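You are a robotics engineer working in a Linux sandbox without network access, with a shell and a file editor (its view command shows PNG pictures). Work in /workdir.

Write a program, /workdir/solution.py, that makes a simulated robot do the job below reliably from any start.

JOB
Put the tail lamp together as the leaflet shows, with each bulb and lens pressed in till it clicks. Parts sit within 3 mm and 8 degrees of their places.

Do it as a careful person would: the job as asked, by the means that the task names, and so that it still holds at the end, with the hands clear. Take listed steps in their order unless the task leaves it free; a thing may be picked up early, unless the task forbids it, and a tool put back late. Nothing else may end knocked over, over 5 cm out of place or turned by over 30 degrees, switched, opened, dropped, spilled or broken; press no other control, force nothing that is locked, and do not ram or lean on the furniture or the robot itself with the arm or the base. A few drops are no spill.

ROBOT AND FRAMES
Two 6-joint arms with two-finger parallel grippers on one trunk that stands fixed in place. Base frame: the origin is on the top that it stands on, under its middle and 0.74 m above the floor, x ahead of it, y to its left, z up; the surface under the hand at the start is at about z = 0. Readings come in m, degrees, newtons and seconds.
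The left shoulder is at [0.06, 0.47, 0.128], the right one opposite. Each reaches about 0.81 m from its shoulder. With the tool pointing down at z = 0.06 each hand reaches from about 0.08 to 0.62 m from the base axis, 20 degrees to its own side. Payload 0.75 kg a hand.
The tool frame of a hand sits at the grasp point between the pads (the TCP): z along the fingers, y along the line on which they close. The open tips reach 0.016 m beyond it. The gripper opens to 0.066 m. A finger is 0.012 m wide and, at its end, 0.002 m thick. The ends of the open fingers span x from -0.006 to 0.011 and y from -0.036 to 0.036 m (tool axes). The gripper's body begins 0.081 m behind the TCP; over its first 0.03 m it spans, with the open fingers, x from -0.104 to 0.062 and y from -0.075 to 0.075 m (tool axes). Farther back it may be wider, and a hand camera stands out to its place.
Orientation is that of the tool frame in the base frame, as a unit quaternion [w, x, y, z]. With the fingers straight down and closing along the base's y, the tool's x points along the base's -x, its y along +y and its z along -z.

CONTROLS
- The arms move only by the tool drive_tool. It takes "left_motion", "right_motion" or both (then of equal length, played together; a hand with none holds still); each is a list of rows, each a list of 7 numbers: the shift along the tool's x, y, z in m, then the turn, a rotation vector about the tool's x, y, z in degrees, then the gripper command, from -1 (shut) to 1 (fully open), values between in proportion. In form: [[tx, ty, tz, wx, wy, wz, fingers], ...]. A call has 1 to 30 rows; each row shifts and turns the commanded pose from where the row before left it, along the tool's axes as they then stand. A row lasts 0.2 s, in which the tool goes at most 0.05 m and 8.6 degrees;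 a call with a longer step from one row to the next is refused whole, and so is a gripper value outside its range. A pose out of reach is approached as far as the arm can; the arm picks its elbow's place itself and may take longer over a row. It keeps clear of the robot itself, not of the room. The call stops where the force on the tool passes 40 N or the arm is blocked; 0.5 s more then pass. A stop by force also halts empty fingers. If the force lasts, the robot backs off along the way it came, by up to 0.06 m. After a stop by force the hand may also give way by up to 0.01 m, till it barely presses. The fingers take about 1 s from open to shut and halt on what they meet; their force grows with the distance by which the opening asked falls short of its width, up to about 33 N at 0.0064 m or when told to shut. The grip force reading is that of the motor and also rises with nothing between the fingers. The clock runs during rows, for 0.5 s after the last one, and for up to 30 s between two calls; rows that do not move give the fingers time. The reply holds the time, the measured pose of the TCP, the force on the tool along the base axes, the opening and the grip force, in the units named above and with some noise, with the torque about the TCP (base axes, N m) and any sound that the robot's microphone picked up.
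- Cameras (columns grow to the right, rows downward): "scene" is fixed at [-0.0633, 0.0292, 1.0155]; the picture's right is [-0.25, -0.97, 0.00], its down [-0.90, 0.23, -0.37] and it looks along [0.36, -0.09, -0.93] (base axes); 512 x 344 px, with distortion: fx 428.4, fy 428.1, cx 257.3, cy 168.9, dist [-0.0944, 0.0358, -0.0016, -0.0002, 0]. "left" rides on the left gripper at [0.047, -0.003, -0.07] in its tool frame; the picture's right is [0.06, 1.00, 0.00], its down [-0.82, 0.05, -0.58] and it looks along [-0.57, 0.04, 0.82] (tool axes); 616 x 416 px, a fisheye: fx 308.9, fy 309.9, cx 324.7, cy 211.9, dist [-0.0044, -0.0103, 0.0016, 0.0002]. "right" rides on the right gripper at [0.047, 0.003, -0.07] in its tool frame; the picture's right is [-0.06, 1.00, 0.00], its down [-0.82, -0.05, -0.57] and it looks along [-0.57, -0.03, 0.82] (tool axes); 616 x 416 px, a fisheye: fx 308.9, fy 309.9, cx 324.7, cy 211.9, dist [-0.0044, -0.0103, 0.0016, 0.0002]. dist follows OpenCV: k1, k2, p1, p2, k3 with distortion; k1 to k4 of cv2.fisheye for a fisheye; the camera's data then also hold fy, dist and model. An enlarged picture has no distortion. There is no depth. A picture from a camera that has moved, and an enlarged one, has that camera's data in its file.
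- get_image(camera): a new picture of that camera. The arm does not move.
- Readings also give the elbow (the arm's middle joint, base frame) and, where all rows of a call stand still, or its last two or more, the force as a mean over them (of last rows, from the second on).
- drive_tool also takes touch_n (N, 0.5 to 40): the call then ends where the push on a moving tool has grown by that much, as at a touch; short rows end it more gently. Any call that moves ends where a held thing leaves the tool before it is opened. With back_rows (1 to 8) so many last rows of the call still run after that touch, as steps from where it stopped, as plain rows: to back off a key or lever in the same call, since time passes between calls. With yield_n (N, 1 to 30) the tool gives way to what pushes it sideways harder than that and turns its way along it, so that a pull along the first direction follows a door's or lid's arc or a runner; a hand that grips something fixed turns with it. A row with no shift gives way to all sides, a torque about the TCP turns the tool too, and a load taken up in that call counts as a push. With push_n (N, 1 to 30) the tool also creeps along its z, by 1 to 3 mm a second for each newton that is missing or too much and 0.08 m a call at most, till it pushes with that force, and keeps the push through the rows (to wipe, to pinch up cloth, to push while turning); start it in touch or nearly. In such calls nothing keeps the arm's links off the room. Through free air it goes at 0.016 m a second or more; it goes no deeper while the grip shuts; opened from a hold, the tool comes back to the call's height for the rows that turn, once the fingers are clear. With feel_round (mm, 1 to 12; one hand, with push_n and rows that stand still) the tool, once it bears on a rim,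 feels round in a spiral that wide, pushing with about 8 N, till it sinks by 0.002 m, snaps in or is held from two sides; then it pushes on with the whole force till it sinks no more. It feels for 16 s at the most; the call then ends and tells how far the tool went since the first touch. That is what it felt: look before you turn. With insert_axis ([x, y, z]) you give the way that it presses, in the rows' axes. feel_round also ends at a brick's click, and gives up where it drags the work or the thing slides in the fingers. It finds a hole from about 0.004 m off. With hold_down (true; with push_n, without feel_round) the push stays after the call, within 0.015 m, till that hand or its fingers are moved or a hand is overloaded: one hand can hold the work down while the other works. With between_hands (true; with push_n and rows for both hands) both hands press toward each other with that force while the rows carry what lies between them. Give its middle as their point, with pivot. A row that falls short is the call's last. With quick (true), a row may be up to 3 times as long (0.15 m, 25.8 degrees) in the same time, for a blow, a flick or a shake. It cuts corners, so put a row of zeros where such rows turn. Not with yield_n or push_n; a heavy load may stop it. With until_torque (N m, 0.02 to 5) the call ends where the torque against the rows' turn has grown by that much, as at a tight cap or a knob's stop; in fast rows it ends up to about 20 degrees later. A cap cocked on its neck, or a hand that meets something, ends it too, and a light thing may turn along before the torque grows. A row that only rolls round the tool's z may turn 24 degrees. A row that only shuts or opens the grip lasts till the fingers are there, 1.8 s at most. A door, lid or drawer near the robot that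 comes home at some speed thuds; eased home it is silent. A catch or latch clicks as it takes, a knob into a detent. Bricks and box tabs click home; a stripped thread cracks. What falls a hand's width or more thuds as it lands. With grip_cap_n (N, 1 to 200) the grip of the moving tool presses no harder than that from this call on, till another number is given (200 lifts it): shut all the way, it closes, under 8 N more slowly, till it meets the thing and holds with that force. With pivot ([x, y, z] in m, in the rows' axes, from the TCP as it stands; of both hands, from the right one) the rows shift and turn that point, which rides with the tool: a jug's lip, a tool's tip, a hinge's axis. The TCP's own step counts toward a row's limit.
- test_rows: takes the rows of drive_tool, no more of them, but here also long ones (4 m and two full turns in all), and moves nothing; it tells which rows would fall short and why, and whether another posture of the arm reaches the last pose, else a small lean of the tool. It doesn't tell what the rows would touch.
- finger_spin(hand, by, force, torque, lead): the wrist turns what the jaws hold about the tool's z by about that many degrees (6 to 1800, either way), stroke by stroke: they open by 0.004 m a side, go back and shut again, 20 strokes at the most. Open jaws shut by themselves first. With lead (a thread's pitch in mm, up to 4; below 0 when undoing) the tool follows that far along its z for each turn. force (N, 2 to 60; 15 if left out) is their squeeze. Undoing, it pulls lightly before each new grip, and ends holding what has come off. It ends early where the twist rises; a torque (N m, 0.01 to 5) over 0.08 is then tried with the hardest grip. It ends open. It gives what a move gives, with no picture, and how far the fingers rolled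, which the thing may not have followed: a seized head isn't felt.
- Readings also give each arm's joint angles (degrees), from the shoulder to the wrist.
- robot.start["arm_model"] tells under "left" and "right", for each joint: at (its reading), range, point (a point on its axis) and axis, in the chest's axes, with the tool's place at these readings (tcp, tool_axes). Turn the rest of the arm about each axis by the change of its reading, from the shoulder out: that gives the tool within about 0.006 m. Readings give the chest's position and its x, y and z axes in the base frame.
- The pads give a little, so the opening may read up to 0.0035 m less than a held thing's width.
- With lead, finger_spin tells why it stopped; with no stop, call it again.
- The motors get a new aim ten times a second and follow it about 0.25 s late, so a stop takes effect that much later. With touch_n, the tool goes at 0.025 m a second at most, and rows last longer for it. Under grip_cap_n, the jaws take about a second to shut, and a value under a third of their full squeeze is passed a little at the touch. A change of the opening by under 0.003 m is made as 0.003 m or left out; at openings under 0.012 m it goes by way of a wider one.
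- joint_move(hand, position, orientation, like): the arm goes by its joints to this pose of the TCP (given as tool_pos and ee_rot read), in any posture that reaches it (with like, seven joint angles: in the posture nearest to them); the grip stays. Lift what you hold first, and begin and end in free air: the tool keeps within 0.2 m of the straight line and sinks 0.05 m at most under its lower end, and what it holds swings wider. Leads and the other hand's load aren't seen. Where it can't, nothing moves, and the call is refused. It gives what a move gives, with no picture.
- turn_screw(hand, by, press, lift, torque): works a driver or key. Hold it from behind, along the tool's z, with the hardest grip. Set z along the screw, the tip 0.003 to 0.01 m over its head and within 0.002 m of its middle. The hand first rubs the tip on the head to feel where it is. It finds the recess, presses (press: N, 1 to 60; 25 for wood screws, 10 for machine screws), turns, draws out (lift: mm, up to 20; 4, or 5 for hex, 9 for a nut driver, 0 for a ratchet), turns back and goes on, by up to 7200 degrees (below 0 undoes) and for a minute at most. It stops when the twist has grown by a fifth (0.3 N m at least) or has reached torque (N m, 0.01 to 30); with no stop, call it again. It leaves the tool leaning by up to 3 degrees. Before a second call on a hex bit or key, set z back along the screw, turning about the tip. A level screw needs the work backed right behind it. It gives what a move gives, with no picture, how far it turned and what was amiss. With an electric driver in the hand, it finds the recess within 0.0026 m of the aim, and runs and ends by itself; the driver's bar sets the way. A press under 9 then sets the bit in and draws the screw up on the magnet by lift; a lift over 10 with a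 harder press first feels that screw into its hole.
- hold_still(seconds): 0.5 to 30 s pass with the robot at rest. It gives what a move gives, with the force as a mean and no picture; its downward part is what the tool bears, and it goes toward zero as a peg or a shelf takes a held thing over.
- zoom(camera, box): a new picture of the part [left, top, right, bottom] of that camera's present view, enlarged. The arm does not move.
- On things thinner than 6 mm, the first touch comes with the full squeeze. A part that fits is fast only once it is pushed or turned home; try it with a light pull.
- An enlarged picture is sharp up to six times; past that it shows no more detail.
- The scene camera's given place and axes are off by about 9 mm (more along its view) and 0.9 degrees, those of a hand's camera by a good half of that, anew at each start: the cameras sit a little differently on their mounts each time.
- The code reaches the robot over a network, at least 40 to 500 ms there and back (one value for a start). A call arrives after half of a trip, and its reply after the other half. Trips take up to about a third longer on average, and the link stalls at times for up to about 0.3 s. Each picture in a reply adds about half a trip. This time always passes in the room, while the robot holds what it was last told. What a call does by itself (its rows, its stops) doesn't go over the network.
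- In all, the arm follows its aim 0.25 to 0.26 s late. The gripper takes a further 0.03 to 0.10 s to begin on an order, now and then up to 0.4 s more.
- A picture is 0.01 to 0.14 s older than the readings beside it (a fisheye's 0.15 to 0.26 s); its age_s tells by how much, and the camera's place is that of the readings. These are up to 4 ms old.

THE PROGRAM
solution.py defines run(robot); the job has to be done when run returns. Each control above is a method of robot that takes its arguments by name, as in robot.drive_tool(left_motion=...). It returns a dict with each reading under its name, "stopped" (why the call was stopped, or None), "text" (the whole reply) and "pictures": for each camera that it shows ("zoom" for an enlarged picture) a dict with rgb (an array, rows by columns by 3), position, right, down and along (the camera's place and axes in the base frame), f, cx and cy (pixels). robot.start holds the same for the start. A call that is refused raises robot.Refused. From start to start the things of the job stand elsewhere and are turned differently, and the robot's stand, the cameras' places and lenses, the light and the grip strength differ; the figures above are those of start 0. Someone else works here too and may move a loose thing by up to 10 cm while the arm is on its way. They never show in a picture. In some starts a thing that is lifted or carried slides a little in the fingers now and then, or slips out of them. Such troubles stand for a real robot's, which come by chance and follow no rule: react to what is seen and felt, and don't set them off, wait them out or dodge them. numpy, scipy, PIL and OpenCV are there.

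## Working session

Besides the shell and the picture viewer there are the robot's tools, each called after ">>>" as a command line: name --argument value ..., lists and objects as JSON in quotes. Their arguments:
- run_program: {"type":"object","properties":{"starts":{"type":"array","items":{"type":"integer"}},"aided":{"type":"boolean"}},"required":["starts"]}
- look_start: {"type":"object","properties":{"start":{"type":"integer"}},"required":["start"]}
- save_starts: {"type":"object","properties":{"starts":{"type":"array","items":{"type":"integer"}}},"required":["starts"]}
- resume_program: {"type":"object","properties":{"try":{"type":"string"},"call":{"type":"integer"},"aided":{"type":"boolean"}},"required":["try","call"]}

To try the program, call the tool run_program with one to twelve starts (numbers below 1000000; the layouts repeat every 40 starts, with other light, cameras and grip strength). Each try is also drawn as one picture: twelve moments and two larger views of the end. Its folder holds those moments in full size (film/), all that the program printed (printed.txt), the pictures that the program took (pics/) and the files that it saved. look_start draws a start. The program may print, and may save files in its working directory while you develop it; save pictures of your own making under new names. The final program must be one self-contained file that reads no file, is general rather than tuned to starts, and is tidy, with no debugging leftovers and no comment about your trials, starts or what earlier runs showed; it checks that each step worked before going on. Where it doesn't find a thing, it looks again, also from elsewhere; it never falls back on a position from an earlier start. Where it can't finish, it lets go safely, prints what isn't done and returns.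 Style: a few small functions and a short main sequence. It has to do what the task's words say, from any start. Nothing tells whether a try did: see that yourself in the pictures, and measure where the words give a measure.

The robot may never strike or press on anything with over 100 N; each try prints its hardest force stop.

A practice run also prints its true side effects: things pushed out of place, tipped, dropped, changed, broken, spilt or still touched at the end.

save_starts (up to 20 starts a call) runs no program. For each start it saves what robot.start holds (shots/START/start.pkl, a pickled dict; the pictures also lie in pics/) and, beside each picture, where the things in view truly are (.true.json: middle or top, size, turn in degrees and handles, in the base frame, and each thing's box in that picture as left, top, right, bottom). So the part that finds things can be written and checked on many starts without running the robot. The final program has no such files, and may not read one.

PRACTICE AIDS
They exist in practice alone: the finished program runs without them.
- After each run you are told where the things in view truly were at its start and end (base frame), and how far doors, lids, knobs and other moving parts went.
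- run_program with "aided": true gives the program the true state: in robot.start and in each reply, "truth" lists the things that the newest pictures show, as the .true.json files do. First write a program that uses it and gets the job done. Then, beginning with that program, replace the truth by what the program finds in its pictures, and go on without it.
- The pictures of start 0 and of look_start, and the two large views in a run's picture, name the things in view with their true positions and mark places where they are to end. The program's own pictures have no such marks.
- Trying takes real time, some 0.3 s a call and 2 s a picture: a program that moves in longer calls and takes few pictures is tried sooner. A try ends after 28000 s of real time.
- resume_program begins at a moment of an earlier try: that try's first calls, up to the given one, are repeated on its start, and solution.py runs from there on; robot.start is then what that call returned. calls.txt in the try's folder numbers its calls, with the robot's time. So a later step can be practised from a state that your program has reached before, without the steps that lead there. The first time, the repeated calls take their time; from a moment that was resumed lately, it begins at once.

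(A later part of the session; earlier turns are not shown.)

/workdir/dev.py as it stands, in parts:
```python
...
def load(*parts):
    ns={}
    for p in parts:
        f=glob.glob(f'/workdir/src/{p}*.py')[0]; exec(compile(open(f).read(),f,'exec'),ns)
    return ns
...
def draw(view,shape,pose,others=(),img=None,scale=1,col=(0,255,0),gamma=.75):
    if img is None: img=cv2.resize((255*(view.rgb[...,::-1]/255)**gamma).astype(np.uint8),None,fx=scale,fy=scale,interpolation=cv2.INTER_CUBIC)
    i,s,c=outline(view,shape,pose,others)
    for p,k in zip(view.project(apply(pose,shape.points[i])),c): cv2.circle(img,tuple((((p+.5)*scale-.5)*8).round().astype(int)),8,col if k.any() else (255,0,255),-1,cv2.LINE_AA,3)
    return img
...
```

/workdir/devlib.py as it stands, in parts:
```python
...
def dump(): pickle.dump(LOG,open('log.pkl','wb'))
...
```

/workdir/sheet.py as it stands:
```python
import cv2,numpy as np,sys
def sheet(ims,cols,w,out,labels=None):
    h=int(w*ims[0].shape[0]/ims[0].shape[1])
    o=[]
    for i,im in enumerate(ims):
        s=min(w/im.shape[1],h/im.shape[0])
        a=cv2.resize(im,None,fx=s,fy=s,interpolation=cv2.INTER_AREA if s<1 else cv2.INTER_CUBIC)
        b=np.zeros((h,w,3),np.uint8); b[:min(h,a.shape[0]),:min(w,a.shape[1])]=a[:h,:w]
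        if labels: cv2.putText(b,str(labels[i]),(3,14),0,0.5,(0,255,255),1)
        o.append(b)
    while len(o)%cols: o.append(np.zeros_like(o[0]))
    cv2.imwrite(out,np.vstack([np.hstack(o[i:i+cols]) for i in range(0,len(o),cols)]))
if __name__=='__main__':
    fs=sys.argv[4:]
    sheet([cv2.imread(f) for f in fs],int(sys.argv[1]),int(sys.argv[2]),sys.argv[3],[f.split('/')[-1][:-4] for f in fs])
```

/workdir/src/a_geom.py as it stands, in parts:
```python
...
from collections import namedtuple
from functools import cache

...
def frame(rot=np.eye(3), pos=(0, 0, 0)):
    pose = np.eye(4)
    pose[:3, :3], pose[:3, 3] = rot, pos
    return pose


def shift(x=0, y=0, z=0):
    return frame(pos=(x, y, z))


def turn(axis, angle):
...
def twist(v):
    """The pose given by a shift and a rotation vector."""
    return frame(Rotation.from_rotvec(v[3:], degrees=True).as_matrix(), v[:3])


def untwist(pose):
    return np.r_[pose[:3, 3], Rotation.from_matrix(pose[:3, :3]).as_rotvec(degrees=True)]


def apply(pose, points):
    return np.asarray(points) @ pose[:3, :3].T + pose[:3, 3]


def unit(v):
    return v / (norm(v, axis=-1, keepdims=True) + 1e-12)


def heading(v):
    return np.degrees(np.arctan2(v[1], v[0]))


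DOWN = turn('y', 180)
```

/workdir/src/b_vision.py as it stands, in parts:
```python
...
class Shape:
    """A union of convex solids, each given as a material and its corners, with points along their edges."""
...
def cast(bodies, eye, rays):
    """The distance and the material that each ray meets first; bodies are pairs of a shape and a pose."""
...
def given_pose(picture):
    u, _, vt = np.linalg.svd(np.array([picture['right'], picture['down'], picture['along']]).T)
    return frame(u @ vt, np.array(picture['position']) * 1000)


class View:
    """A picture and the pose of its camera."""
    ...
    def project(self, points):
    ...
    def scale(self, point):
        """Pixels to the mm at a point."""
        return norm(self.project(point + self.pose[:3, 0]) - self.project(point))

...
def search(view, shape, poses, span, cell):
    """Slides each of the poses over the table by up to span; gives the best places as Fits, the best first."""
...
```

```bash
cd /workdir && rm src/d_arm0.py && cat > src/c_shapes.py <<'E'


# ---------------------------------------------------------------- the things

def ring(half_x, half_y, z, cut=0, x=0, y=0):
    """The corners of a level rectangle, cut off by so much."""
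    return [(x + i * a, y + j * b, z) for i in (-1, 1) for j in (-1, 1) for a, b in ((half_x - cut, half_y), (half_x, half_y - cut))]


def block(half_x, half_y, low, high, cut=0, x=0, y=0):
    return ring(half_x, half_y, low, cut, x, y) + ring(half_x, half_y, high, cut, x, y)


def housing_shape():
    def wall(half_x, half_y, x=0, y=0):
        return 'wall', block(half_x, half_y, 19, 26.4, x=x, y=y)

    solids = [('wood', block(49.9, 140, 0.8, 10)), ('wall', block(32, 119.1, 15.6, 19.3)), ('floor', block(26, 113.1, 19, 20.85))]
    for s in (-1, 1):
        section = (30.9, 19), (30.9, 32.4), (28, 32.4), (26, 26.4), (26, 19)
        solids.append(('wall', [(s * x, y, z) for x, z in section for y in (-118, 118)]))
        for section in (((118, 19), (118, 32.4), (115.1, 32.4), (113.1, 26.4), (113.1, 19)),
                        ((63.05, 19), (63.05, 26.4), (61.05, 32.4), (56.05, 32.4), (54.05, 26.4), (54.05, 19))):
            solids.append(('wall', [(x, s * y, z) for y, z in section for x in (-30, 30)]))
    for half_x, half_y, y in ((5.5, 11, 0), (5.05, 8.5, SIDE_SOCKET), (5.05, 8.5, -SIDE_SOCKET)):
        solids += [('socket', block(half_x, half_y, 20.85, 31.3, y=y)), ('socket top', block(half_x, half_y, 31.3, 31.4, y=y))]
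    return Shape(solids, 4)


def bulb_shape(glass, profile, base, thick, wide):
    """A bulb that stands on the tip of its wedge; the profile gives the glass's radius by height."""
    around = np.radians(np.arange(0, 360, 20))
    return Shape([(glass, [(r * np.cos(a), r * np.sin(a), z) for z, r in profile for a in around]),
                  (base, block(thick / 2, wide / 2, 0, profile[0][0] + 0.5))], 1.5)


def lens_shape(colour, half_y, height):
    return Shape([(colour, block(25.7, half_y - 3.3, 0, 9)),
                  (colour, block(29, half_y, 8, height - 2, 2.5) + ring(27.2, half_y - 1.8, height - 0.1, 2)),
                  (colour + ' top', block(27.2, half_y - 1.8, height - 0.1, height, 2))])


def fingers(gap):
    """Each finger tapers to its tip, and its inner face leans inward."""
    return [('finger', [(x, s * (gap / 2 + y), TIP) for x in (-2.9, 7.1) for y in (0, 1.7)]
             + [(x, s * (gap / 2 + y), -62) for x in (-31.2, 22.3) for y in (8, 37)]) for s in (-1, 1)]


@cache
def hand_shape(gap):
    body = block(42, 75, -111, -81, x=8), block(35, 26, -135, -88, x=-69), block(18, 20, -111, -84, x=46), block(35, 35, -225, -111)
    return Shape(fingers(gap) + [('arm', corners) for corners in body], 10)


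SIDE_SOCKET, TIP, WIDEST = 88.05, 16, 66
HOUSING = housing_shape()
RACK = Shape([('wood', block(28, 78, 0, 7))] + [('rack', block(10, 13, 7, 19, y=y)) for y in (-42, 0, 42)], 4)
LEAFLET = Shape([('paper', ring(96, 210, 0) + ring(1, 210, 265, x=38))], 10)
REFLECTOR = Shape([('chrome', ring(11, 17, 0) + block(21.5, 48, 23, 25.9, 4)), ('rim', block(21.5, 48, 25.9, 26, 4)),
                   ('bowl', block(19.5, 46, 26, 26.05, 3))])
STOP_BULB = bulb_shape('glass', ((12, 8.5), (25, 13), (34, 13), (41, 9.5), (45, 4.5), (46, 1)), 'wedge', 3.5, 16)
AMBER_BULB = bulb_shape('amber', ((12, 4.5), (19, 7), (24, 7.5), (31, 7.5), (35.5, 5.5), (38, 1.5)), 'amber', 2.5, 9)
STOP_LENS, INDICATOR_LENS = lens_shape('red', 57, 46), lens_shape('amber', 28, 39)

FOREARM = Shape([('arm', block(30, 45, -25, 300))], 25)
SHOULDER_TOP = Shape([('arm', block(50, 60, 250, 310, x=30))], 60)
ROOM = Shape([('table', block(900, 900, -200, 0)), ('room', block(900, 200, 0, 900, y=-812)), ('room', block(200, 900, 0, 900, x=900)),
              ('arm', block(30, 30, 0, 900, 17)), ('arm', block(50, 50, 0, 60, 29))]
             + [('arm', corners) for y in (-470, 470) for corners in (block(106, 106, 0, 25, 62, 60, y), block(80, 80, 0, 165, 47, 60, y))], 900)
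CLUTTER = Shape([('table', block(900, 900, 0, 48))], 900)
E
cat > src/d_arm.py <<'E'


# ---------------------------------------------------------------- the arms

LOW, HIGH = np.array([(-40, -70, 20, -165, 15, -171), (76, 67, 165, 165, 122, 171)])    # joint range in use
FRICTION = np.array([0.28, 0.4, 0.41, 0.15, 0.1, 0.28])      # how far a moving joint trails its aim
SAG = np.array([0, 1.64, 2.3, 0, 0, 0]) / 1000               # how far a joint hangs, by its lever
PARK = np.array([5, -15, 90, 0, 90, 0])


class Trouble(Exception):
    """A step did not go as meant."""


def zoom(robot, name, view, point, radius):
    """An enlarged picture of what lies within radius of a point, as far as the camera shows it."""
    half = np.clip(radius * view.scale(point), 35, view.size.min() / 2)
    middle = np.clip(view.project(point), half, view.size - half)
    return robot.zoom(camera=name, box=np.r_[middle - half, middle + half].round().astype(int).tolist())['pictures']['zoom']


class Arm:
    """One arm. Its true joint angles q are the read ones plus zero; mount is the camera's pose on the tool."""

    def __init__(self, robot, name):
        self.robot, self.name, self.side = robot, name, 1 if name == 'left' else -1
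        self.zero, self.aim, self.opening, self.load = np.zeros(6), None, WIDEST, None
        self.note(robot.start)
        self.mount = self.given_mount = inv(self.tool) @ given_pose(robot.start['pictures'][name])

    @property
    def q(self):
        return self.read + self.zero

    @property
    def tool(self):
        return self.fk(self.q)

    def links(self, q):
        upper = shift(60, 470 * self.side, 128) @ turn('z', -self.side * q[0]) @ turn('y', q[1])
        fore = upper @ shift(60, 0, 300) @ turn('y', q[2])
        wrist = fore @ shift(z=300) @ turn('z', -self.side * q[3]) @ turn('y', q[4])
        return upper, fore, wrist, wrist @ turn('z', -self.side * q[5]) @ shift(z=199.7)

    def fk(self, q):
        return self.links(q)[3]

    def ik(self, tool):
        x, y, z = apply(tool, (0, 0, -199.7)) - (60, 470 * self.side, 128)
        upper = np.hypot(60, 300)
        bend = np.arccos(np.clip((x * x + y * y + z * z - upper ** 2 - 300 ** 2) / (600 * upper), -1, 1))
        pitch = np.arctan2(np.hypot(x, y), z) - np.arctan2(300 * np.sin(bend), upper + 300 * np.cos(bend))
        swing, (pitch, bend, crank) = heading((x, y)), np.degrees([pitch, bend, np.arctan2(60, 300)])
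        rest = turn('y', -pitch - bend) @ turn('z', -swing) @ tool
        roll, tip, spin = heading(rest[:, 2]), heading((rest[2, 2], norm(rest[:2, 2]))), heading(rest[2, :2] * (-1, 1))
        return np.array([-self.side * swing, pitch - crank, bend + crank, -self.side * roll, tip, -self.side * spin])

    def reaches(self, q):
        return ((LOW < q - self.zero) & (q - self.zero < HIGH)).all()

    def levers(self, q):
        """Each joint's torque (N mm) for a force of 1 N that the tool exerts downward."""
        upper, fore, wrist, tool = self.links(q)
        axes = [(0, 0, 1), upper[:3, 1], fore[:3, 1], -self.side * fore[:3, 2], wrist[:3, 1], -self.side * tool[:3, 2]]
        return -np.cross(axes, [(tool - link)[:3, 3] for link in (upper, upper, fore, wrist, wrist, wrist)])[:, 2]

    def bodies(self, q, gap=None):
        upper, fore, _, tool = self.links(q)
        return [(hand_shape(round(self.gap if gap is None else gap)), tool), (FOREARM, fore), (SHOULDER_TOP, upper)]

    def note(self, reply):
        w, *xyz = reply[self.name + '_ee_rot']
        self.read = self.ik(frame(Rotation.from_quat([*xyz, w]).as_matrix(), np.array(reply[self.name + '_tool_pos']) * 1000))
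        self.gap, self.reply = reply[self.name + '_finger_gap'] * 1000, reply

    def look(self, point, radius):
        whole = View(self.robot.start['pictures'][self.name], self.tool @ self.mount)
        picture = zoom(self.robot, self.name, whole, point, radius)
        self.read = self.ik(given_pose(picture) @ inv(self.given_mount))
        return View(picture, self.tool @ self.mount)

    def anchor(self):
        """Commands the present pose outright, so that the aim, from which all rows count, is known."""
        self.aim = self.read - SAG * self.levers(self.read)
        pose = self.fk(self.aim)
        *xyz, w = Rotation.from_matrix(pose[:3, :3]).as_quat().tolist()
        self.note(self.robot.joint_move(hand=self.name, position=(pose[:3, 3] / 1000).tolist(), orientation=[w, *xyz],
                                        like=np.insert(self.aim, 2, 0).tolist()))
        self.adrift = False

    def steps(self, start, end):
        """The rows, in mm, that turn all joints evenly from start to end."""
        count = 1
        while True:
            poses = [self.fk(q) for q in np.linspace(start, end, count + 1)]
            steps = np.array([untwist(inv(a) @ b) for a, b in zip(poses, poses[1:])])
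            excess = max(norm(steps[:, :3], axis=1).max() / 45, norm(steps[:, 3:], axis=1).max() / 8.4)
            if excess <= 1:
                return list(steps)
            count = int(count * excess) + 1

    def send(self, aims, **options):
        """Leads the arm's aim through these read joint angles; gives all that the robot told."""
        steps = [step for pair in zip([self.aim, *aims], aims) for step in self.steps(*pair)]
        rows = [[*(step[:3] / 1000).tolist(), *step[3:].tolist(), 2 * self.opening / WIDEST - 1] for step in steps]
        self.aim, told = aims[-1], ''
        for first in range(0, len(rows), 30):
            self.note(self.robot.drive_tool(**{self.name + '_motion': rows[first:first + 30]}, **options))
            told += self.reply['text']
            if self.reply['stopped'] or 'out of reach' in told:
                self.aim, self.adrift = self.read, True
                raise Trouble(self.reply['stopped'] or 'a pose was out of reach')
        return told

    def follow(self, path):
        """Moves through these joint angles, making up for sag and friction, and comes to rest."""
        aims, last, drag = [], self.q, np.zeros(6)
        for q in path:
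            drag, last = np.clip(drag + (q - last) / 0.1, -1, 1), q
            aims.append(q - self.zero - SAG * self.levers(q) + FRICTION * drag)
        return self.send(aims + [aims[-1], aims[-1] - FRICTION * drag])

    def line(self, start, end, step=10):
        """Joint angles along the straight way between two tool poses."""
        way = untwist(inv(start) @ end)
        count = int(max(norm(way[:3]), 3 * norm(way[3:])) / step) + 1
        return [self.ik(start @ twist(way * k / count)) for k in range(1, count + 1)]

    def glide(self, tool, step=10):
        return self.follow(self.line(self.tool, tool, step))

    def settle(self, tool, tolerance=0.8):
        """Goes straight to a pose, and corrects what is left till the fingertips are within tolerance."""
        for _ in range(4):
            self.glide(tool)
            if norm(apply(self.tool, (0, 0, TIP)) - apply(tool, (0, 0, TIP))) < tolerance:
                break

    def grip(self, opening, **options):
        self.opening = min(opening, WIDEST)
        return self.send([self.aim], **options)
E
cat > src/e_bench.py <<'E'


# ---------------------------------------------------------------- the bench: what is where, and ways round it

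def clearance(bodies, obstacles):
    """How near, up to 30 mm, the bodies come to the obstacles."""
    points, least = np.vstack([apply(pose, np.vstack([shape.corners, shape.points])) for shape, pose in bodies]), 30
    for shape, pose in obstacles:
        near = apply(inv(pose), points[norm(points - apply(pose, shape.middle), axis=1) < shape.radius + least])
        for planes in shape.planes if len(near) else ():
            least = (planes[:, :3] @ near.T + planes[:, 3:]).max(0).min(initial=least)
    return least


class Bench:
    def __init__(self, robot):
        self.robot, self.arms = robot, [Arm(robot, 'left'), Arm(robot, 'right')]
        self.scene = View(robot.start['pictures']['scene'], given_pose(robot.start['pictures']['scene']))
        self.things = {}                                     # name: (shape, pose)
        self.random = np.random.default_rng(0)

    def other(self, arm):
        return self.arms[arm is self.arms[0]]

    def bodies(self, but=()):
        """All things and arms, but for those named."""
        return ([body for name, body in self.things.items() if name not in but]
                + [body for arm in self.arms if arm.name not in but for body in arm.bodies(arm.q)])

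    def room_for(self, arm, path, gap=None, but=(), load=None):
        """The least clearance of an arm, and of a load that it holds, along a path; -1 if that is out of reach."""
        if not all(arm.reaches(q) for q in path):
            return -1
        bodies = [body for q in path for body in arm.bodies(q, gap)]
        bodies += [(load[0], arm.fk(q) @ load[1]) for q in path if load]
        return clearance(bodies, [(ROOM, np.eye(4)), *self.bodies([arm.name, *but])])

    def travel(self, arm, goal):
        """Takes the arm through free air to these joint angles, by way of another posture if need be."""
        if arm.adrift:
            arm.anchor()

        def room(path):
            poses = [arm.fk(q) for q in path]
            low = min(apply(tool, (0, 0, TIP))[2] for tool in poses) - min(60, arm.tool[2, 3] - 22, arm.fk(goal)[2, 3] - 22)
            return self.room_for(arm, path, load=arm.load) if low > 0 else -1

        def leg(start, end):
            return list(np.linspace(start, end, int(abs(end - start)[:5].sum() / 3 + abs(end - start)[5] / 8) + 2)[1:])

        margin = min(12, room([goal]) - 2, max(2, self.room_for(arm, [arm.q], load=arm.load) - 2))
        for attempt in range(250):
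            spread = min(1, attempt / 60) * np.array([25, 20, 25, 30, 30, 80])
            via = arm.q + (goal - arm.q) * self.random.uniform(0, 1, 6) + self.random.normal(0, spread) - spread * [0, 0.4, 0.4, 0, 0, 0]
            stops = [via, via, goal] if attempt else [goal]
            if room(stops[:1]) > margin and room(leg(arm.q, stops[0])) > margin and room(leg(stops[0], goal)) > margin:
                return arm.follow(stops)
        raise Trouble('found no free way')

    def park(self, arm):
        if abs(arm.q - PARK).max() > 5:
            self.travel(arm, PARK)

    def vantage(self, arm, point, distance, cost):
        """Moves the arm's camera to a free view of a point: the one whose line of sight and posture cost least."""
        sight = unit(apply(arm.mount, (0, -27, 100)) - arm.mount[:3, 3])
        choices = []
        for yaw, lean, side in product(range(0, 360, 15), range(-60, 61, 10), (-20, 0, 20)):
            tool = turn('z', yaw) @ turn('x', side) @ turn('y', lean) @ DOWN
            way = tool[:3, :3] @ sight
            q = arm.ik(shift(*point - apply(tool, arm.mount[:3, 3] + sight * distance)) @ tool)
            if arm.reaches(q) and way[2] < -0.3:
                choices.append((cost(way, q) + abs(side) / 4 + abs(q - arm.q).max() / 20, q, way))
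        for _, q, way in sorted(choices, key=lambda choice: choice[0])[:300]:
            hidden = cast([(ROOM, np.eye(4)), *self.bodies([arm.name])], point - way * distance, way[None])[0] < distance - 45
            if not hidden and arm.fk(q)[2, 3] > 80 and self.room_for(arm, [q]) > 16:
                return self.travel(arm, q)
        raise Trouble('found no free view')


def angle(a, b):
    return np.degrees(np.arccos(np.clip(unit(np.array(a)) @ unit(np.array(b)), -1, 1)))


# ---------------------------------------------------------------- calibration

LEVEL = np.array([10, 10, 1.5, 0.4, 0.4, 6])                 # the slack of a thing that stands on the table
LOOSE = np.array([15, 15, 15, 3, 3, 5])                      # the same, seen by a camera whose pose is in doubt


def turned(pose, yaws):
    return [shift(*pose[:3, 3]) @ turn('z', yaw) @ frame(pose[:3, :3]) for yaw in yaws]


def best_fit(views, shape, guesses, slack, others=(), reaches=(4, 2.5, 1.5, 1, 0.7)):
    return max((fit(views, shape, guess, slack, others, reaches) for guess in guesses), key=lambda f: f.quality)


def scene_view(bench, point, radius):
    return View(zoom(bench.robot, 'scene', bench.scene, np.array(point), radius), bench.scene.pose)


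def find_fixture(view, shape, guess, span, yaws, slack, cell=2):
    guesses = search(view, shape, turned(guess, yaws), span, cell)[:3]
    return best_fit([view], shape, [g.pose for g in guesses], slack, reaches=np.array([2.5, 1.6, 1, 0.7, 0.6]) * cell)


def calibrate_mount(arm):
    """Finds where the camera really sits by looking at the open fingers."""
    view, shape = arm.look(apply(arm.tool, (0, 0, 10)), 46), Shape(fingers(WIDEST), 1.5)
    view.pose = camera = arm.given_mount
    found = max((fit([view], shape, camera @ shift(x, 0, z) @ inv(camera), np.array([3, 3, 8, 0.3, 0.3, 0.3]),
                     reaches=(8, 4, 2, 1, 0.5), axes=camera) for x in (-3, 3) for z in (-12, 0, 12)), key=lambda f: f.quality)
    arm.mount = inv(found.pose) @ camera
    return found.quality


def calibrate_joints(bench, sightings, mounts):
    """Finds the joints' zeros and the housing's pose that agree best with how the hands' cameras saw the housing."""
    def errors(x):
        housing = shift(*x[24:26]) @ turn('z', x[26])
        misses = [untwist(inv(housing) @ arm.fk(read + x[k:k + 6]) @ twist(x[k + 6:k + 12]) @ mounts[k // 12] @ seen)
                  / (0.5, 0.5, 0.5, 0.2, 0.2, 0.2) for arm, read, seen in sightings for k in [12 * bench.arms.index(arm)]]
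        return np.r_[np.ravel(misses), x[:24] / np.tile([2] * 6 + [0.4] * 6, 2)]

    housing = bench.things['housing'][1]
    x = least_squares(errors, np.r_[np.zeros(24), housing[:2, 3], heading(housing[:, 0])], loss='soft_l1').x
    for arm, mount, own in zip(bench.arms, mounts, x[:24].reshape(2, 12)):
        arm.zero, arm.mount = own[:6], twist(own[6:]) @ mount
    bench.things['housing'] = HOUSING, shift(*x[24:26]) @ turn('z', x[26])
    return x, errors(x)


def calibrate(bench):
    """Each hand looks at the housing from several sides."""
    sightings, mounts = [], [arm.mount for arm in bench.arms]
    for arm in bench.arms:
        for yaw, lean, y, distance in ((0, 0, 40, 260), (-90, -25, 40, 200), (90, -30, 20, 220), (180, 25, 60, 190), (-90, 40, -30, 190)):
            housing = bench.things['housing'][1]
            point = apply(housing, (0, y * arm.side, 25))
            wanted = turn('z', yaw * arm.side) @ turn('y', lean) @ DOWN
            bench.vantage(arm, point, distance, lambda way, q: norm(untwist(inv(wanted) @ arm.fk(q))[3:]))
            view = arm.look(point, 130)
            found = find_fixture(view, HOUSING, housing, 50, range(-9, 10, 3), LOOSE, 1.5)
            log('housing', arm.name, round(found.quality, 2), untwist(inv(housing) @ found.pose), view=view, pose=found.pose)
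            if found.quality > 0.55:
                sightings.append((arm, arm.read, inv(view.pose) @ found.pose))
                x, e = calibrate_joints(bench, sightings, mounts)
        bench.park(arm)
    log('calibrated', x, np.sqrt((e[:-24].reshape(-1, 6) ** 2).mean(0)), data=[(a.name, r, s) for a, r, s in sightings], mounts=mounts)
E
sed -i 's/^from functools import cache/from functools import cache\nfrom itertools import product/' src/a_geom.py
cat > src/z_log.py <<'E'


import pickle
np.set_printoptions(precision=1,suppress=True,linewidth=200)
LOG=[];CLOCK=[None];TEXT=open('log.txt','w')
def log(*a,view=None,views=None,show=False,**k):
    t=CLOCK[0].time if CLOCK[0] else 0
    line=f'{CLOCK[0].calls if CLOCK[0] else 0} {t:.0f}s '+' '.join(str(round(x,2)) if isinstance(x,float) else str(x) for x in a)
    TEXT.write(line+'\n'); TEXT.flush()
    if show: print(line)
    LOG.append(dict(tag=a,line=line,views=[(v.call,v.pose.copy()) for v in (views or ([view] if view else []))],**k))
    pickle.dump(LOG,open('log.pkl','wb'))
class Spy:
    def __init__(s,robot): s.r=robot; s.start=robot.start; s.Refused=robot.Refused; s.calls=0; s.time=0; s.truth={}; CLOCK[0]=s; s.see(robot.start)
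    def see(s,r):
        s.time=r.get('time_s',s.time)
        if r.get('truth'): s.truth=r['truth']
    def __getattr__(s,n):
        def f(**k):
            r=getattr(s.r,n)(**k); s.calls+=1; s.see(r)
            for p in r.get('pictures',{}).values(): p['call']=s.calls
            x=[l for l in r['text'].split('\n') if not l.startswith(('left_','right_','chest','time_s','right joints','left joints'))]
            if x and n not in('zoom','get_image','test_rows'): log('told',n,x)
            return r
        return f
_init=View.__init__
def _vinit(self,picture,pose): _init(self,picture,pose); self.call=picture.get('call',0)
View.__init__=_vinit
E
cat > exp.py <<'E'


def run(robot):
    robot=Spy(robot); bench=Bench(robot); truth=robot.start.get('truth'); log('truth',data=truth)
    for arm in bench.arms:
        arm.anchor()
        arm.follow([np.r_[arm.q[0],PARK[1:5],arm.q[5]],PARK])
        log('mount',arm.name,calibrate_mount(arm),untwist(inv(arm.given_mount)@arm.mount))
    for x,y in product((100,400),(-340,0,340)): log('tile',x,y,view=scene_view(bench,(x,y,0),230))
    v=scene_view(bench,(280,0,0),300); f=find_fixture(v,HOUSING,shift(280,0),150,range(-21,22,3),LOOSE); log('scene housing',f.quality,untwist(f.pose),view=v,pose=f.pose,show=True)
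    bench.things['housing']=HOUSING,f.pose; H0=f.pose
    v=scene_view(bench,(500,0,100),400); f=find_fixture(v,LEAFLET,shift(520,0),170,range(-21,22,3),LEVEL,4); log('scene leaflet',f.quality,untwist(f.pose),view=v,pose=f.pose,show=True)
    things=truth if isinstance(truth,list) else truth['things']
    for t in things:
        if t['name']=='leaflet': bench.things['leaflet']=LEAFLET,shift(t['centre'][0]*1000,t['centre'][1]*1000)@turn('z',t['yaw']+90)
    calibrate(bench)
    log('H',untwist(bench.things['housing'][1]),show=True)
    for arm in bench.arms:
        for t in things:
            p=np.array(t['centre'])*1000
            if t['name']=='leaflet' or (p[1]>0)!=(arm.side>0): continue
            try:
                bench.vantage(arm,p,210,lambda way,q:angle(way,(0,0,-1))); a=arm.look(p,90); w=unit(p-a.eye); ta=robot.truth
                bench.vantage(arm,p,160,lambda way,q:abs(angle(way,w)-35)); b=arm.look(p,40+t['size'][0]*500)
                log('part',t['name'],views=[a,b],truth=t,now=[ta,robot.truth],hand=arm.name,mount=arm.mount)
            except Trouble as e: log('trouble',t['name'],e,show=True)
        bench.park(arm)
E
cat > build.sh <<'E'
cd /workdir; cat src/[a-y]_*.py src/z_log.py ${1:-exp.py} > solution.py; python3 -c "import ast;ast.parse(open('solution.py').read())"
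E
sh build.sh; cat > t9.py <<'E'
import os; os.environ['PARTS']='a b c d e'
from dev import *
class R: start=pickle.load(open('shots/0/start.pkl','rb'))
b=Bench(R)
for a in b.arms:
    print(a.read,a.fk(PARK)[:3,3],a.levers(a.q),b.room_for(a,[a.q]),b.room_for(a,[PARK]))
t=time.time(); [b.room_for(a,[a.q]) for i in range(100)]; print(time.time()-t,len(hand_shape(66).points),len(HOUSING.points),len(STOP_BULB.points))
ims=[]
for s in range(6):
    p=pickle.load(open(f'shots/{s}/start.pkl','rb'))['pictures']['scene']; v=View(p,given_pose(p))
    t=time.time(); f=find_fixture(v,HOUSING,shift(280,0),150,range(-21,22,3),LOOSE); t1=time.time(); g=find_fixture(v,LEAFLET,shift(520,0),170,range(-21,22,3),LEVEL,4); print(f.quality,untwist(f.pose),g.quality,untwist(g.pose),t1-t,time.time()-t1)
    ims.append(draw(v,LEAFLET,g.pose,img=draw(v,HOUSING,f.pose)))
sheet(ims,3,512,'v/a.png')
E
python3 t9.py
```

```text
Traceback (most recent call last):
  File "/workdir/t9.py", line 4, in <module>
    b=Bench(R)
  File "/workdir/src/e_bench.py", line 18, in __init__
    self.scene = View(robot.start['pictures']['scene'], given_pose(robot.start['pictures']['scene']))
                 ~~~~^^^^^^^^^^^^^^^^^^^^^^^^^^^^^^^^^^^^^^^^^^^^^^^^^^^^^^^^^^^^^^^^^^^^^^^^^^^^^^^^
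  File "/workdir/src/b_vision.py", line 60, in __init__
    self.fisheye, self.dist = picture.get('model') == 'fisheye', picture.get('dist') or [0] * 5
                                                                 ^^^^^^^^^^^^^^^^^^^^^^^^^^^^^^
ValueError: The truth value of an array with more than one element is ambiguous. Use a.any() or a.all()
```

View /workdir/v/a.png

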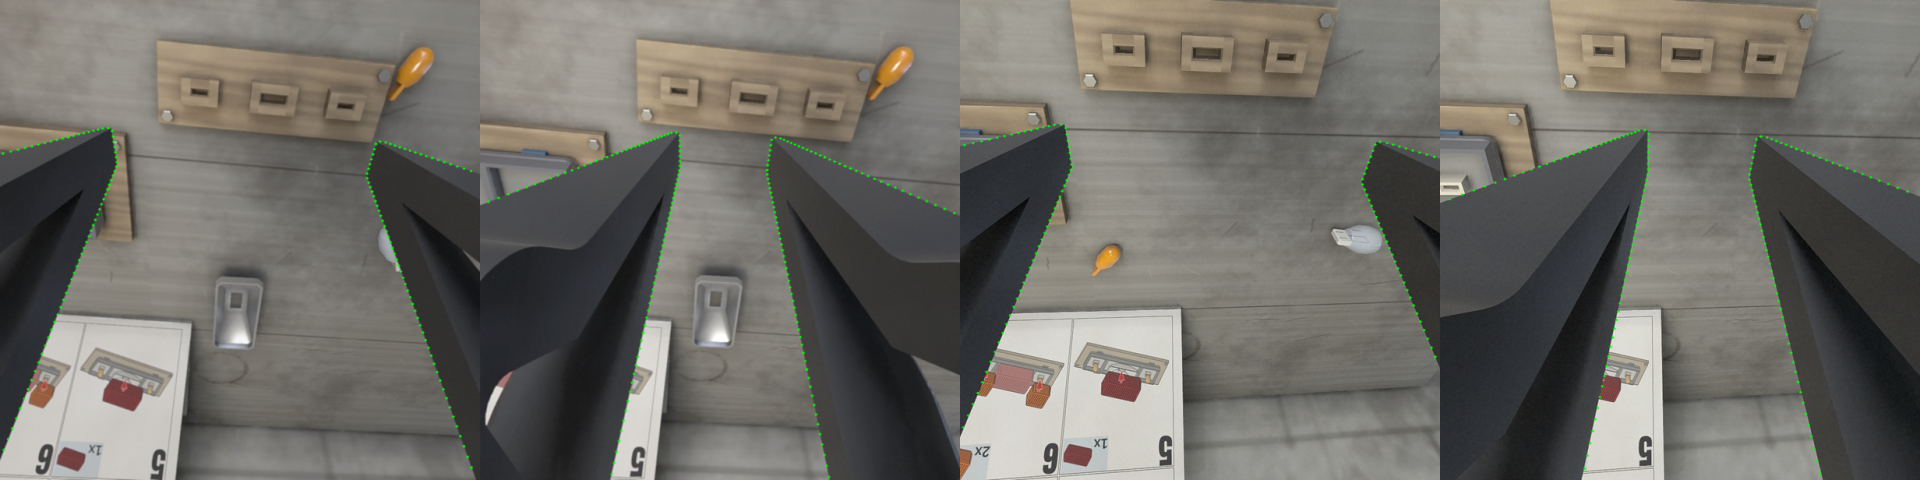

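```bash
cd /workdir && sed -i "s/picture.get('dist') or \[0\] \* 5/picture.get('dist', np.zeros(5))/" src/b_vision.py && sed -i "s/self.aim, self.opening, self.load = np.zeros(6), None, WIDEST, None/self.aim, self.adrift, self.opening, self.load = np.zeros(6), None, True, WIDEST, None/" src/d_arm.py && sh build.sh && python3 t9.py
```

```text
[ 53.07  24.95  49.71   0.02 106.65  52.73] [380.55 441.96 318.06] [  0.   465.72 284.76  -0.06  -4.55   0.  ] 30.0 30.0
[ 50.26   8.13  67.61  -0.15 105.33  49.99] [ 380.55 -441.96  318.06] [ -0.   388.87 287.03   0.5   -3.73   0.  ] 30.0 30.0
0.03164219856262207 424 2248 768
0.35600578871201155 [311.67  25.47  -7.26   0.14  -0.57  -0.29] 0.6126760563380281 [574.13   7.73  -0.34   0.     0.4   -0.91] 1.3465745449066162 0.2912130355834961
0.38929088277858176 [318.32  29.25   1.14  -0.08  -0.84   0.7 ] 0.5714285714285714 [549.79  25.08  -0.17   0.1    0.29  -4.55] 1.22743821144104 0.28458666801452637
0.3836477987421384 [329.02  10.     5.82  -0.59  -0.67   0.74] 0.38461538461538464 [592.24  41.37   1.12   0.02  -0.15   3.32] 1.2732772827148438 0.26270604133605957
0.22886297376093295 [276.08 -30.77  -1.92  -0.12  -1.97  -0.63] 0.3821656050955414 [552.54 113.98  -0.67   0.01  -0.16  -0.4 ] 1.4572288990020752 0.2945272922515869
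0.352755905511811 [213.56 -22.53  -2.97  -0.26  -0.4    0.04] 0.7872340425531915 [470.3  -16.41   0.09  -0.24   0.1   -2.77] 1.241713285446167 0.20837855339050293
0.33875739644970415 [302.85  35.39 -10.78   0.83  -0.68   0.19] 0.5177304964539007 [563.52  54.93  -1.06   0.31  -0.31  -0.53] 1.147735834121704 0.21963262557983398
```

View /workdir/v/a.png

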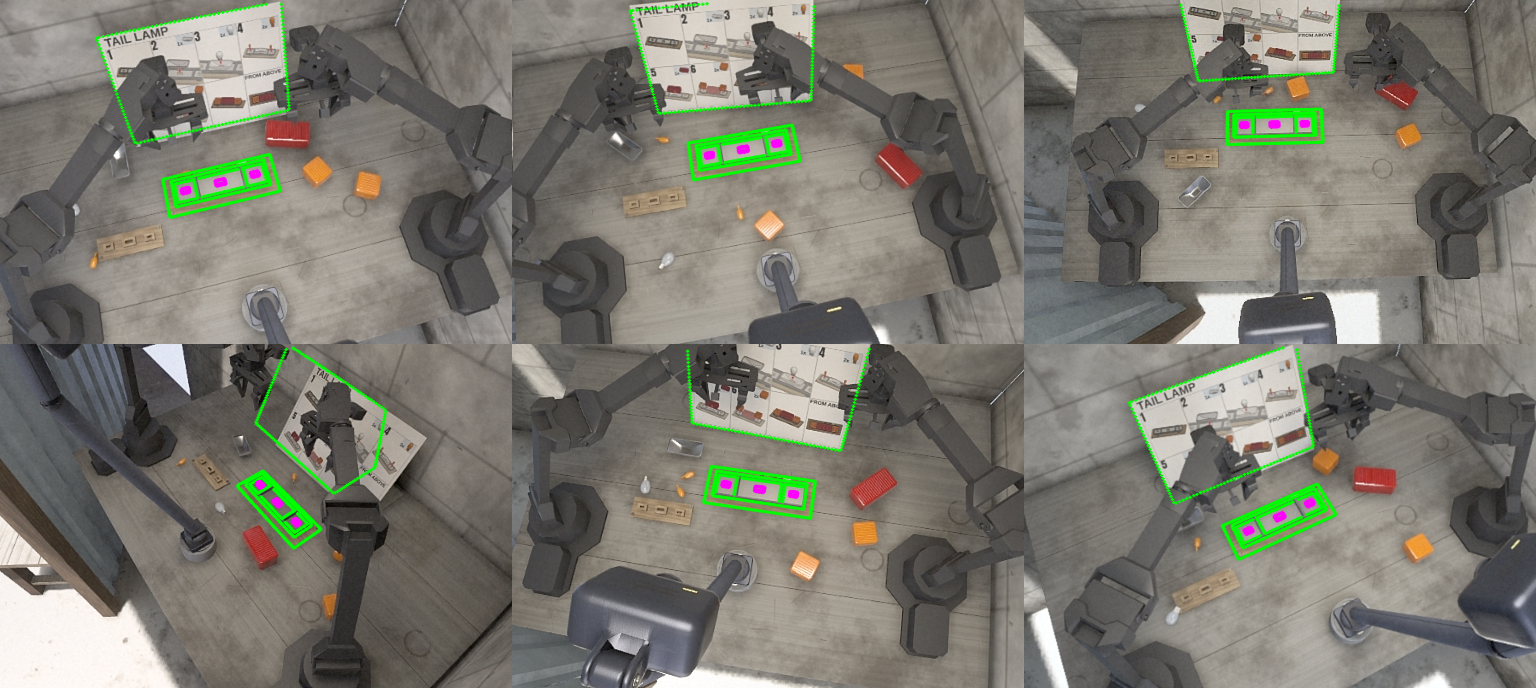

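>>> run_program --starts '[0,1,3,7]' --aided true

```text
start 0: the program ran to its end; ended at 157 s after 68 calls; force stops 0; side effects: none; picture: runs/012_start0/film.png
truly, at the start (base frame, m): lamp reflector middle [0.437, 0.269, 0.013], turned -179.0 degrees; stop bulb middle [0.346, 0.402, 0.013], turned 33.0 degrees; amber bulb middle [0.362, 0.114, 0.018], turned 89.0 degrees; amber bulb middle [0.202, 0.365, 0.008], turned -26.0 degrees; stop lens middle [0.403, -0.166, 0.023], turned 73.0 degrees; indicator lens middle [0.284, -0.21, 0.02], turned 115.0 degrees; indicator lens middle [0.218, -0.321, 0.02], turned 151.0 degrees; leaflet middle [0.569, 0.014, 0.133], turned -91.0 degrees
truly, at the end (base frame, m): lamp reflector middle [0.377, 0.314, 0.013], turned 177.0 degrees; stop bulb middle [0.346, 0.402, 0.013], turned 33.0 degrees; amber bulb middle [0.362, 0.114, 0.018], turned 89.0 degrees; amber bulb middle [0.202, 0.365, 0.008], turned -26.0 degrees; stop lens middle [0.403, -0.166, 0.023], turned 73.0 degrees; indicator lens middle [0.284, -0.21, 0.02], turned 115.0 degrees; indicator lens middle [0.218, -0.321, 0.02], turned 151.0 degrees
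13 9s scene housing 0.5 [310.   25.5  -5.3  -0.1   1.   -0.4]
14 9s scene leaflet 0.5 [640.5  -7.    0.2  -0.    0.1   0.8]
38 100s H [319.2  28.5   0.    0.    0.   -0.2]

start 1: the program ran to its end; ended at 133 s after 68 calls; force stops 0; side effects: none; picture: runs/012_start1/film.png
truly, at the start (base frame, m): lamp reflector middle [0.384, 0.334, 0.013], turned -135.0 degrees; stop bulb middle [0.071, 0.261, 0.013], turned 142.0 degrees; amber bulb middle [0.389, 0.236, 0.008], turned 72.0 degrees; amber bulb middle [0.158, 0.066, 0.008], turned 4.0 degrees; stop lens middle [0.199, -0.352, 0.023], turned -149.0 degrees; indicator lens middle [0.472, -0.3, 0.02], turned 79.0 degrees; indicator lens middle [0.108, 0.0, 0.02], turned 34.0 degrees; leaflet middle [0.544, 0.023, 0.133], turned -95.0 degrees
truly, at the end (base frame, m): lamp reflector middle [0.384, 0.334, 0.013], turned -135.0 degrees; stop bulb middle [0.071, 0.261, 0.013], turned 142.0 degrees; amber bulb middle [0.389, 0.236, 0.008], turned 72.0 degrees; amber bulb middle [0.158, 0.066, 0.008], turned 4.0 degrees; stop lens middle [0.199, -0.352, 0.023], turned -149.0 degrees; indicator lens middle [0.472, -0.3, 0.02], turned 79.0 degrees; indicator lens middle [0.108, 0.0, 0.02], turned 34.0 degrees
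13 8s scene housing 0.52 [316.3  29.2   5.   -0.3   0.5   0.6]
14 8s scene leaflet 0.65 [549.2  26.3   0.5   0.3   0.2  -4.5]
38 86s H [319.6  27.4   0.    0.    0.   -0.2]

start 3: the program ran to its end; ended at 132 s after 68 calls; force stops 0; side effects: none; picture: runs/012_start3/film.png
truly, at the start (base frame, m): lamp reflector middle [0.322, 0.253, 0.013], turned -108.0 degrees; stop bulb middle [0.119, 0.071, 0.013], turned -80.0 degrees; amber bulb middle [0.117, 0.315, 0.008], turned -167.0 degrees; amber bulb middle [0.38, 0.039, 0.008], turned -137.0 degrees; stop lens middle [0.131, -0.113, 0.023], turned 82.0 degrees; indicator lens middle [0.318, -0.264, 0.02], turned 22.0 degrees; indicator lens middle [0.185, -0.362, 0.02], turned -116.0 degrees; leaflet middle [0.528, -0.009, 0.133], turned -89.0 degrees
truly, at the end (base frame, m): lamp reflector middle [0.322, 0.253, 0.013], turned -108.0 degrees; stop bulb middle [0.119, 0.071, 0.013], turned -80.0 degrees; amber bulb middle [0.117, 0.315, 0.008], turned -167.0 degrees; amber bulb middle [0.38, 0.039, 0.008], turned -137.0 degrees; stop lens middle [0.131, -0.113, 0.023], turned 82.0 degrees; indicator lens middle [0.318, -0.264, 0.02], turned 22.0 degrees; indicator lens middle [0.185, -0.362, 0.02], turned -116.0 degrees
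13 8s scene housing 0.49 [274.8 -31.7  -1.4  -0.3   0.   -1. ]
14 8s scene leaflet 0.32 [541.3 -15.1  -0.2  -0.    0.1  -5.3]
38 87s H [267.3 -17.5   0.    0.    0.   -0.2]

start 7: the program ran to its end; ended at 140 s after 68 calls; force stops 0; side effects: none; picture: runs/012_start7/film.png
truly, at the start (base frame, m): lamp reflector middle [0.38, 0.308, 0.013], turned -46.0 degrees; stop bulb middle [0.124, -0.101, 0.013], turned -167.0 degrees; amber bulb middle [0.212, 0.381, 0.008], turned -23.0 degrees; amber bulb middle [0.085, -0.004, 0.008], turned 50.0 degrees; stop lens middle [0.242, -0.254, 0.023], turned 59.0 degrees; indicator lens middle [0.24, -0.448, 0.02], turned 87.0 degrees; indicator lens middle [0.006, -0.173, 0.02], turned -63.0 degrees; leaflet middle [0.507, -0.04, 0.133], turned -87.0 degrees
truly, at the end (base frame, m): lamp reflector middle [0.38, 0.308, 0.013], turned -46.0 degrees; stop bulb middle [0.124, -0.101, 0.013], turned -167.0 degrees; amber bulb middle [0.212, 0.381, 0.008], turned -23.0 degrees; amber bulb middle [0.085, -0.004, 0.008], turned 50.0 degrees; stop lens middle [0.242, -0.254, 0.023], turned 59.0 degrees; indicator lens middle [0.24, -0.448, 0.02], turned 87.0 degrees; indicator lens middle [0.006, -0.173, 0.02], turned -63.0 degrees
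13 8s scene housing 0.51 [269.4 -18.7  13.7  -0.3  -2.1   0.1]
14 8s scene leaflet 0.84 [526.6 -32.1   1.1   0.1   0.2   3.5]
38 88s H [247.4 -12.2   0.    0.    0.    0.3]
```

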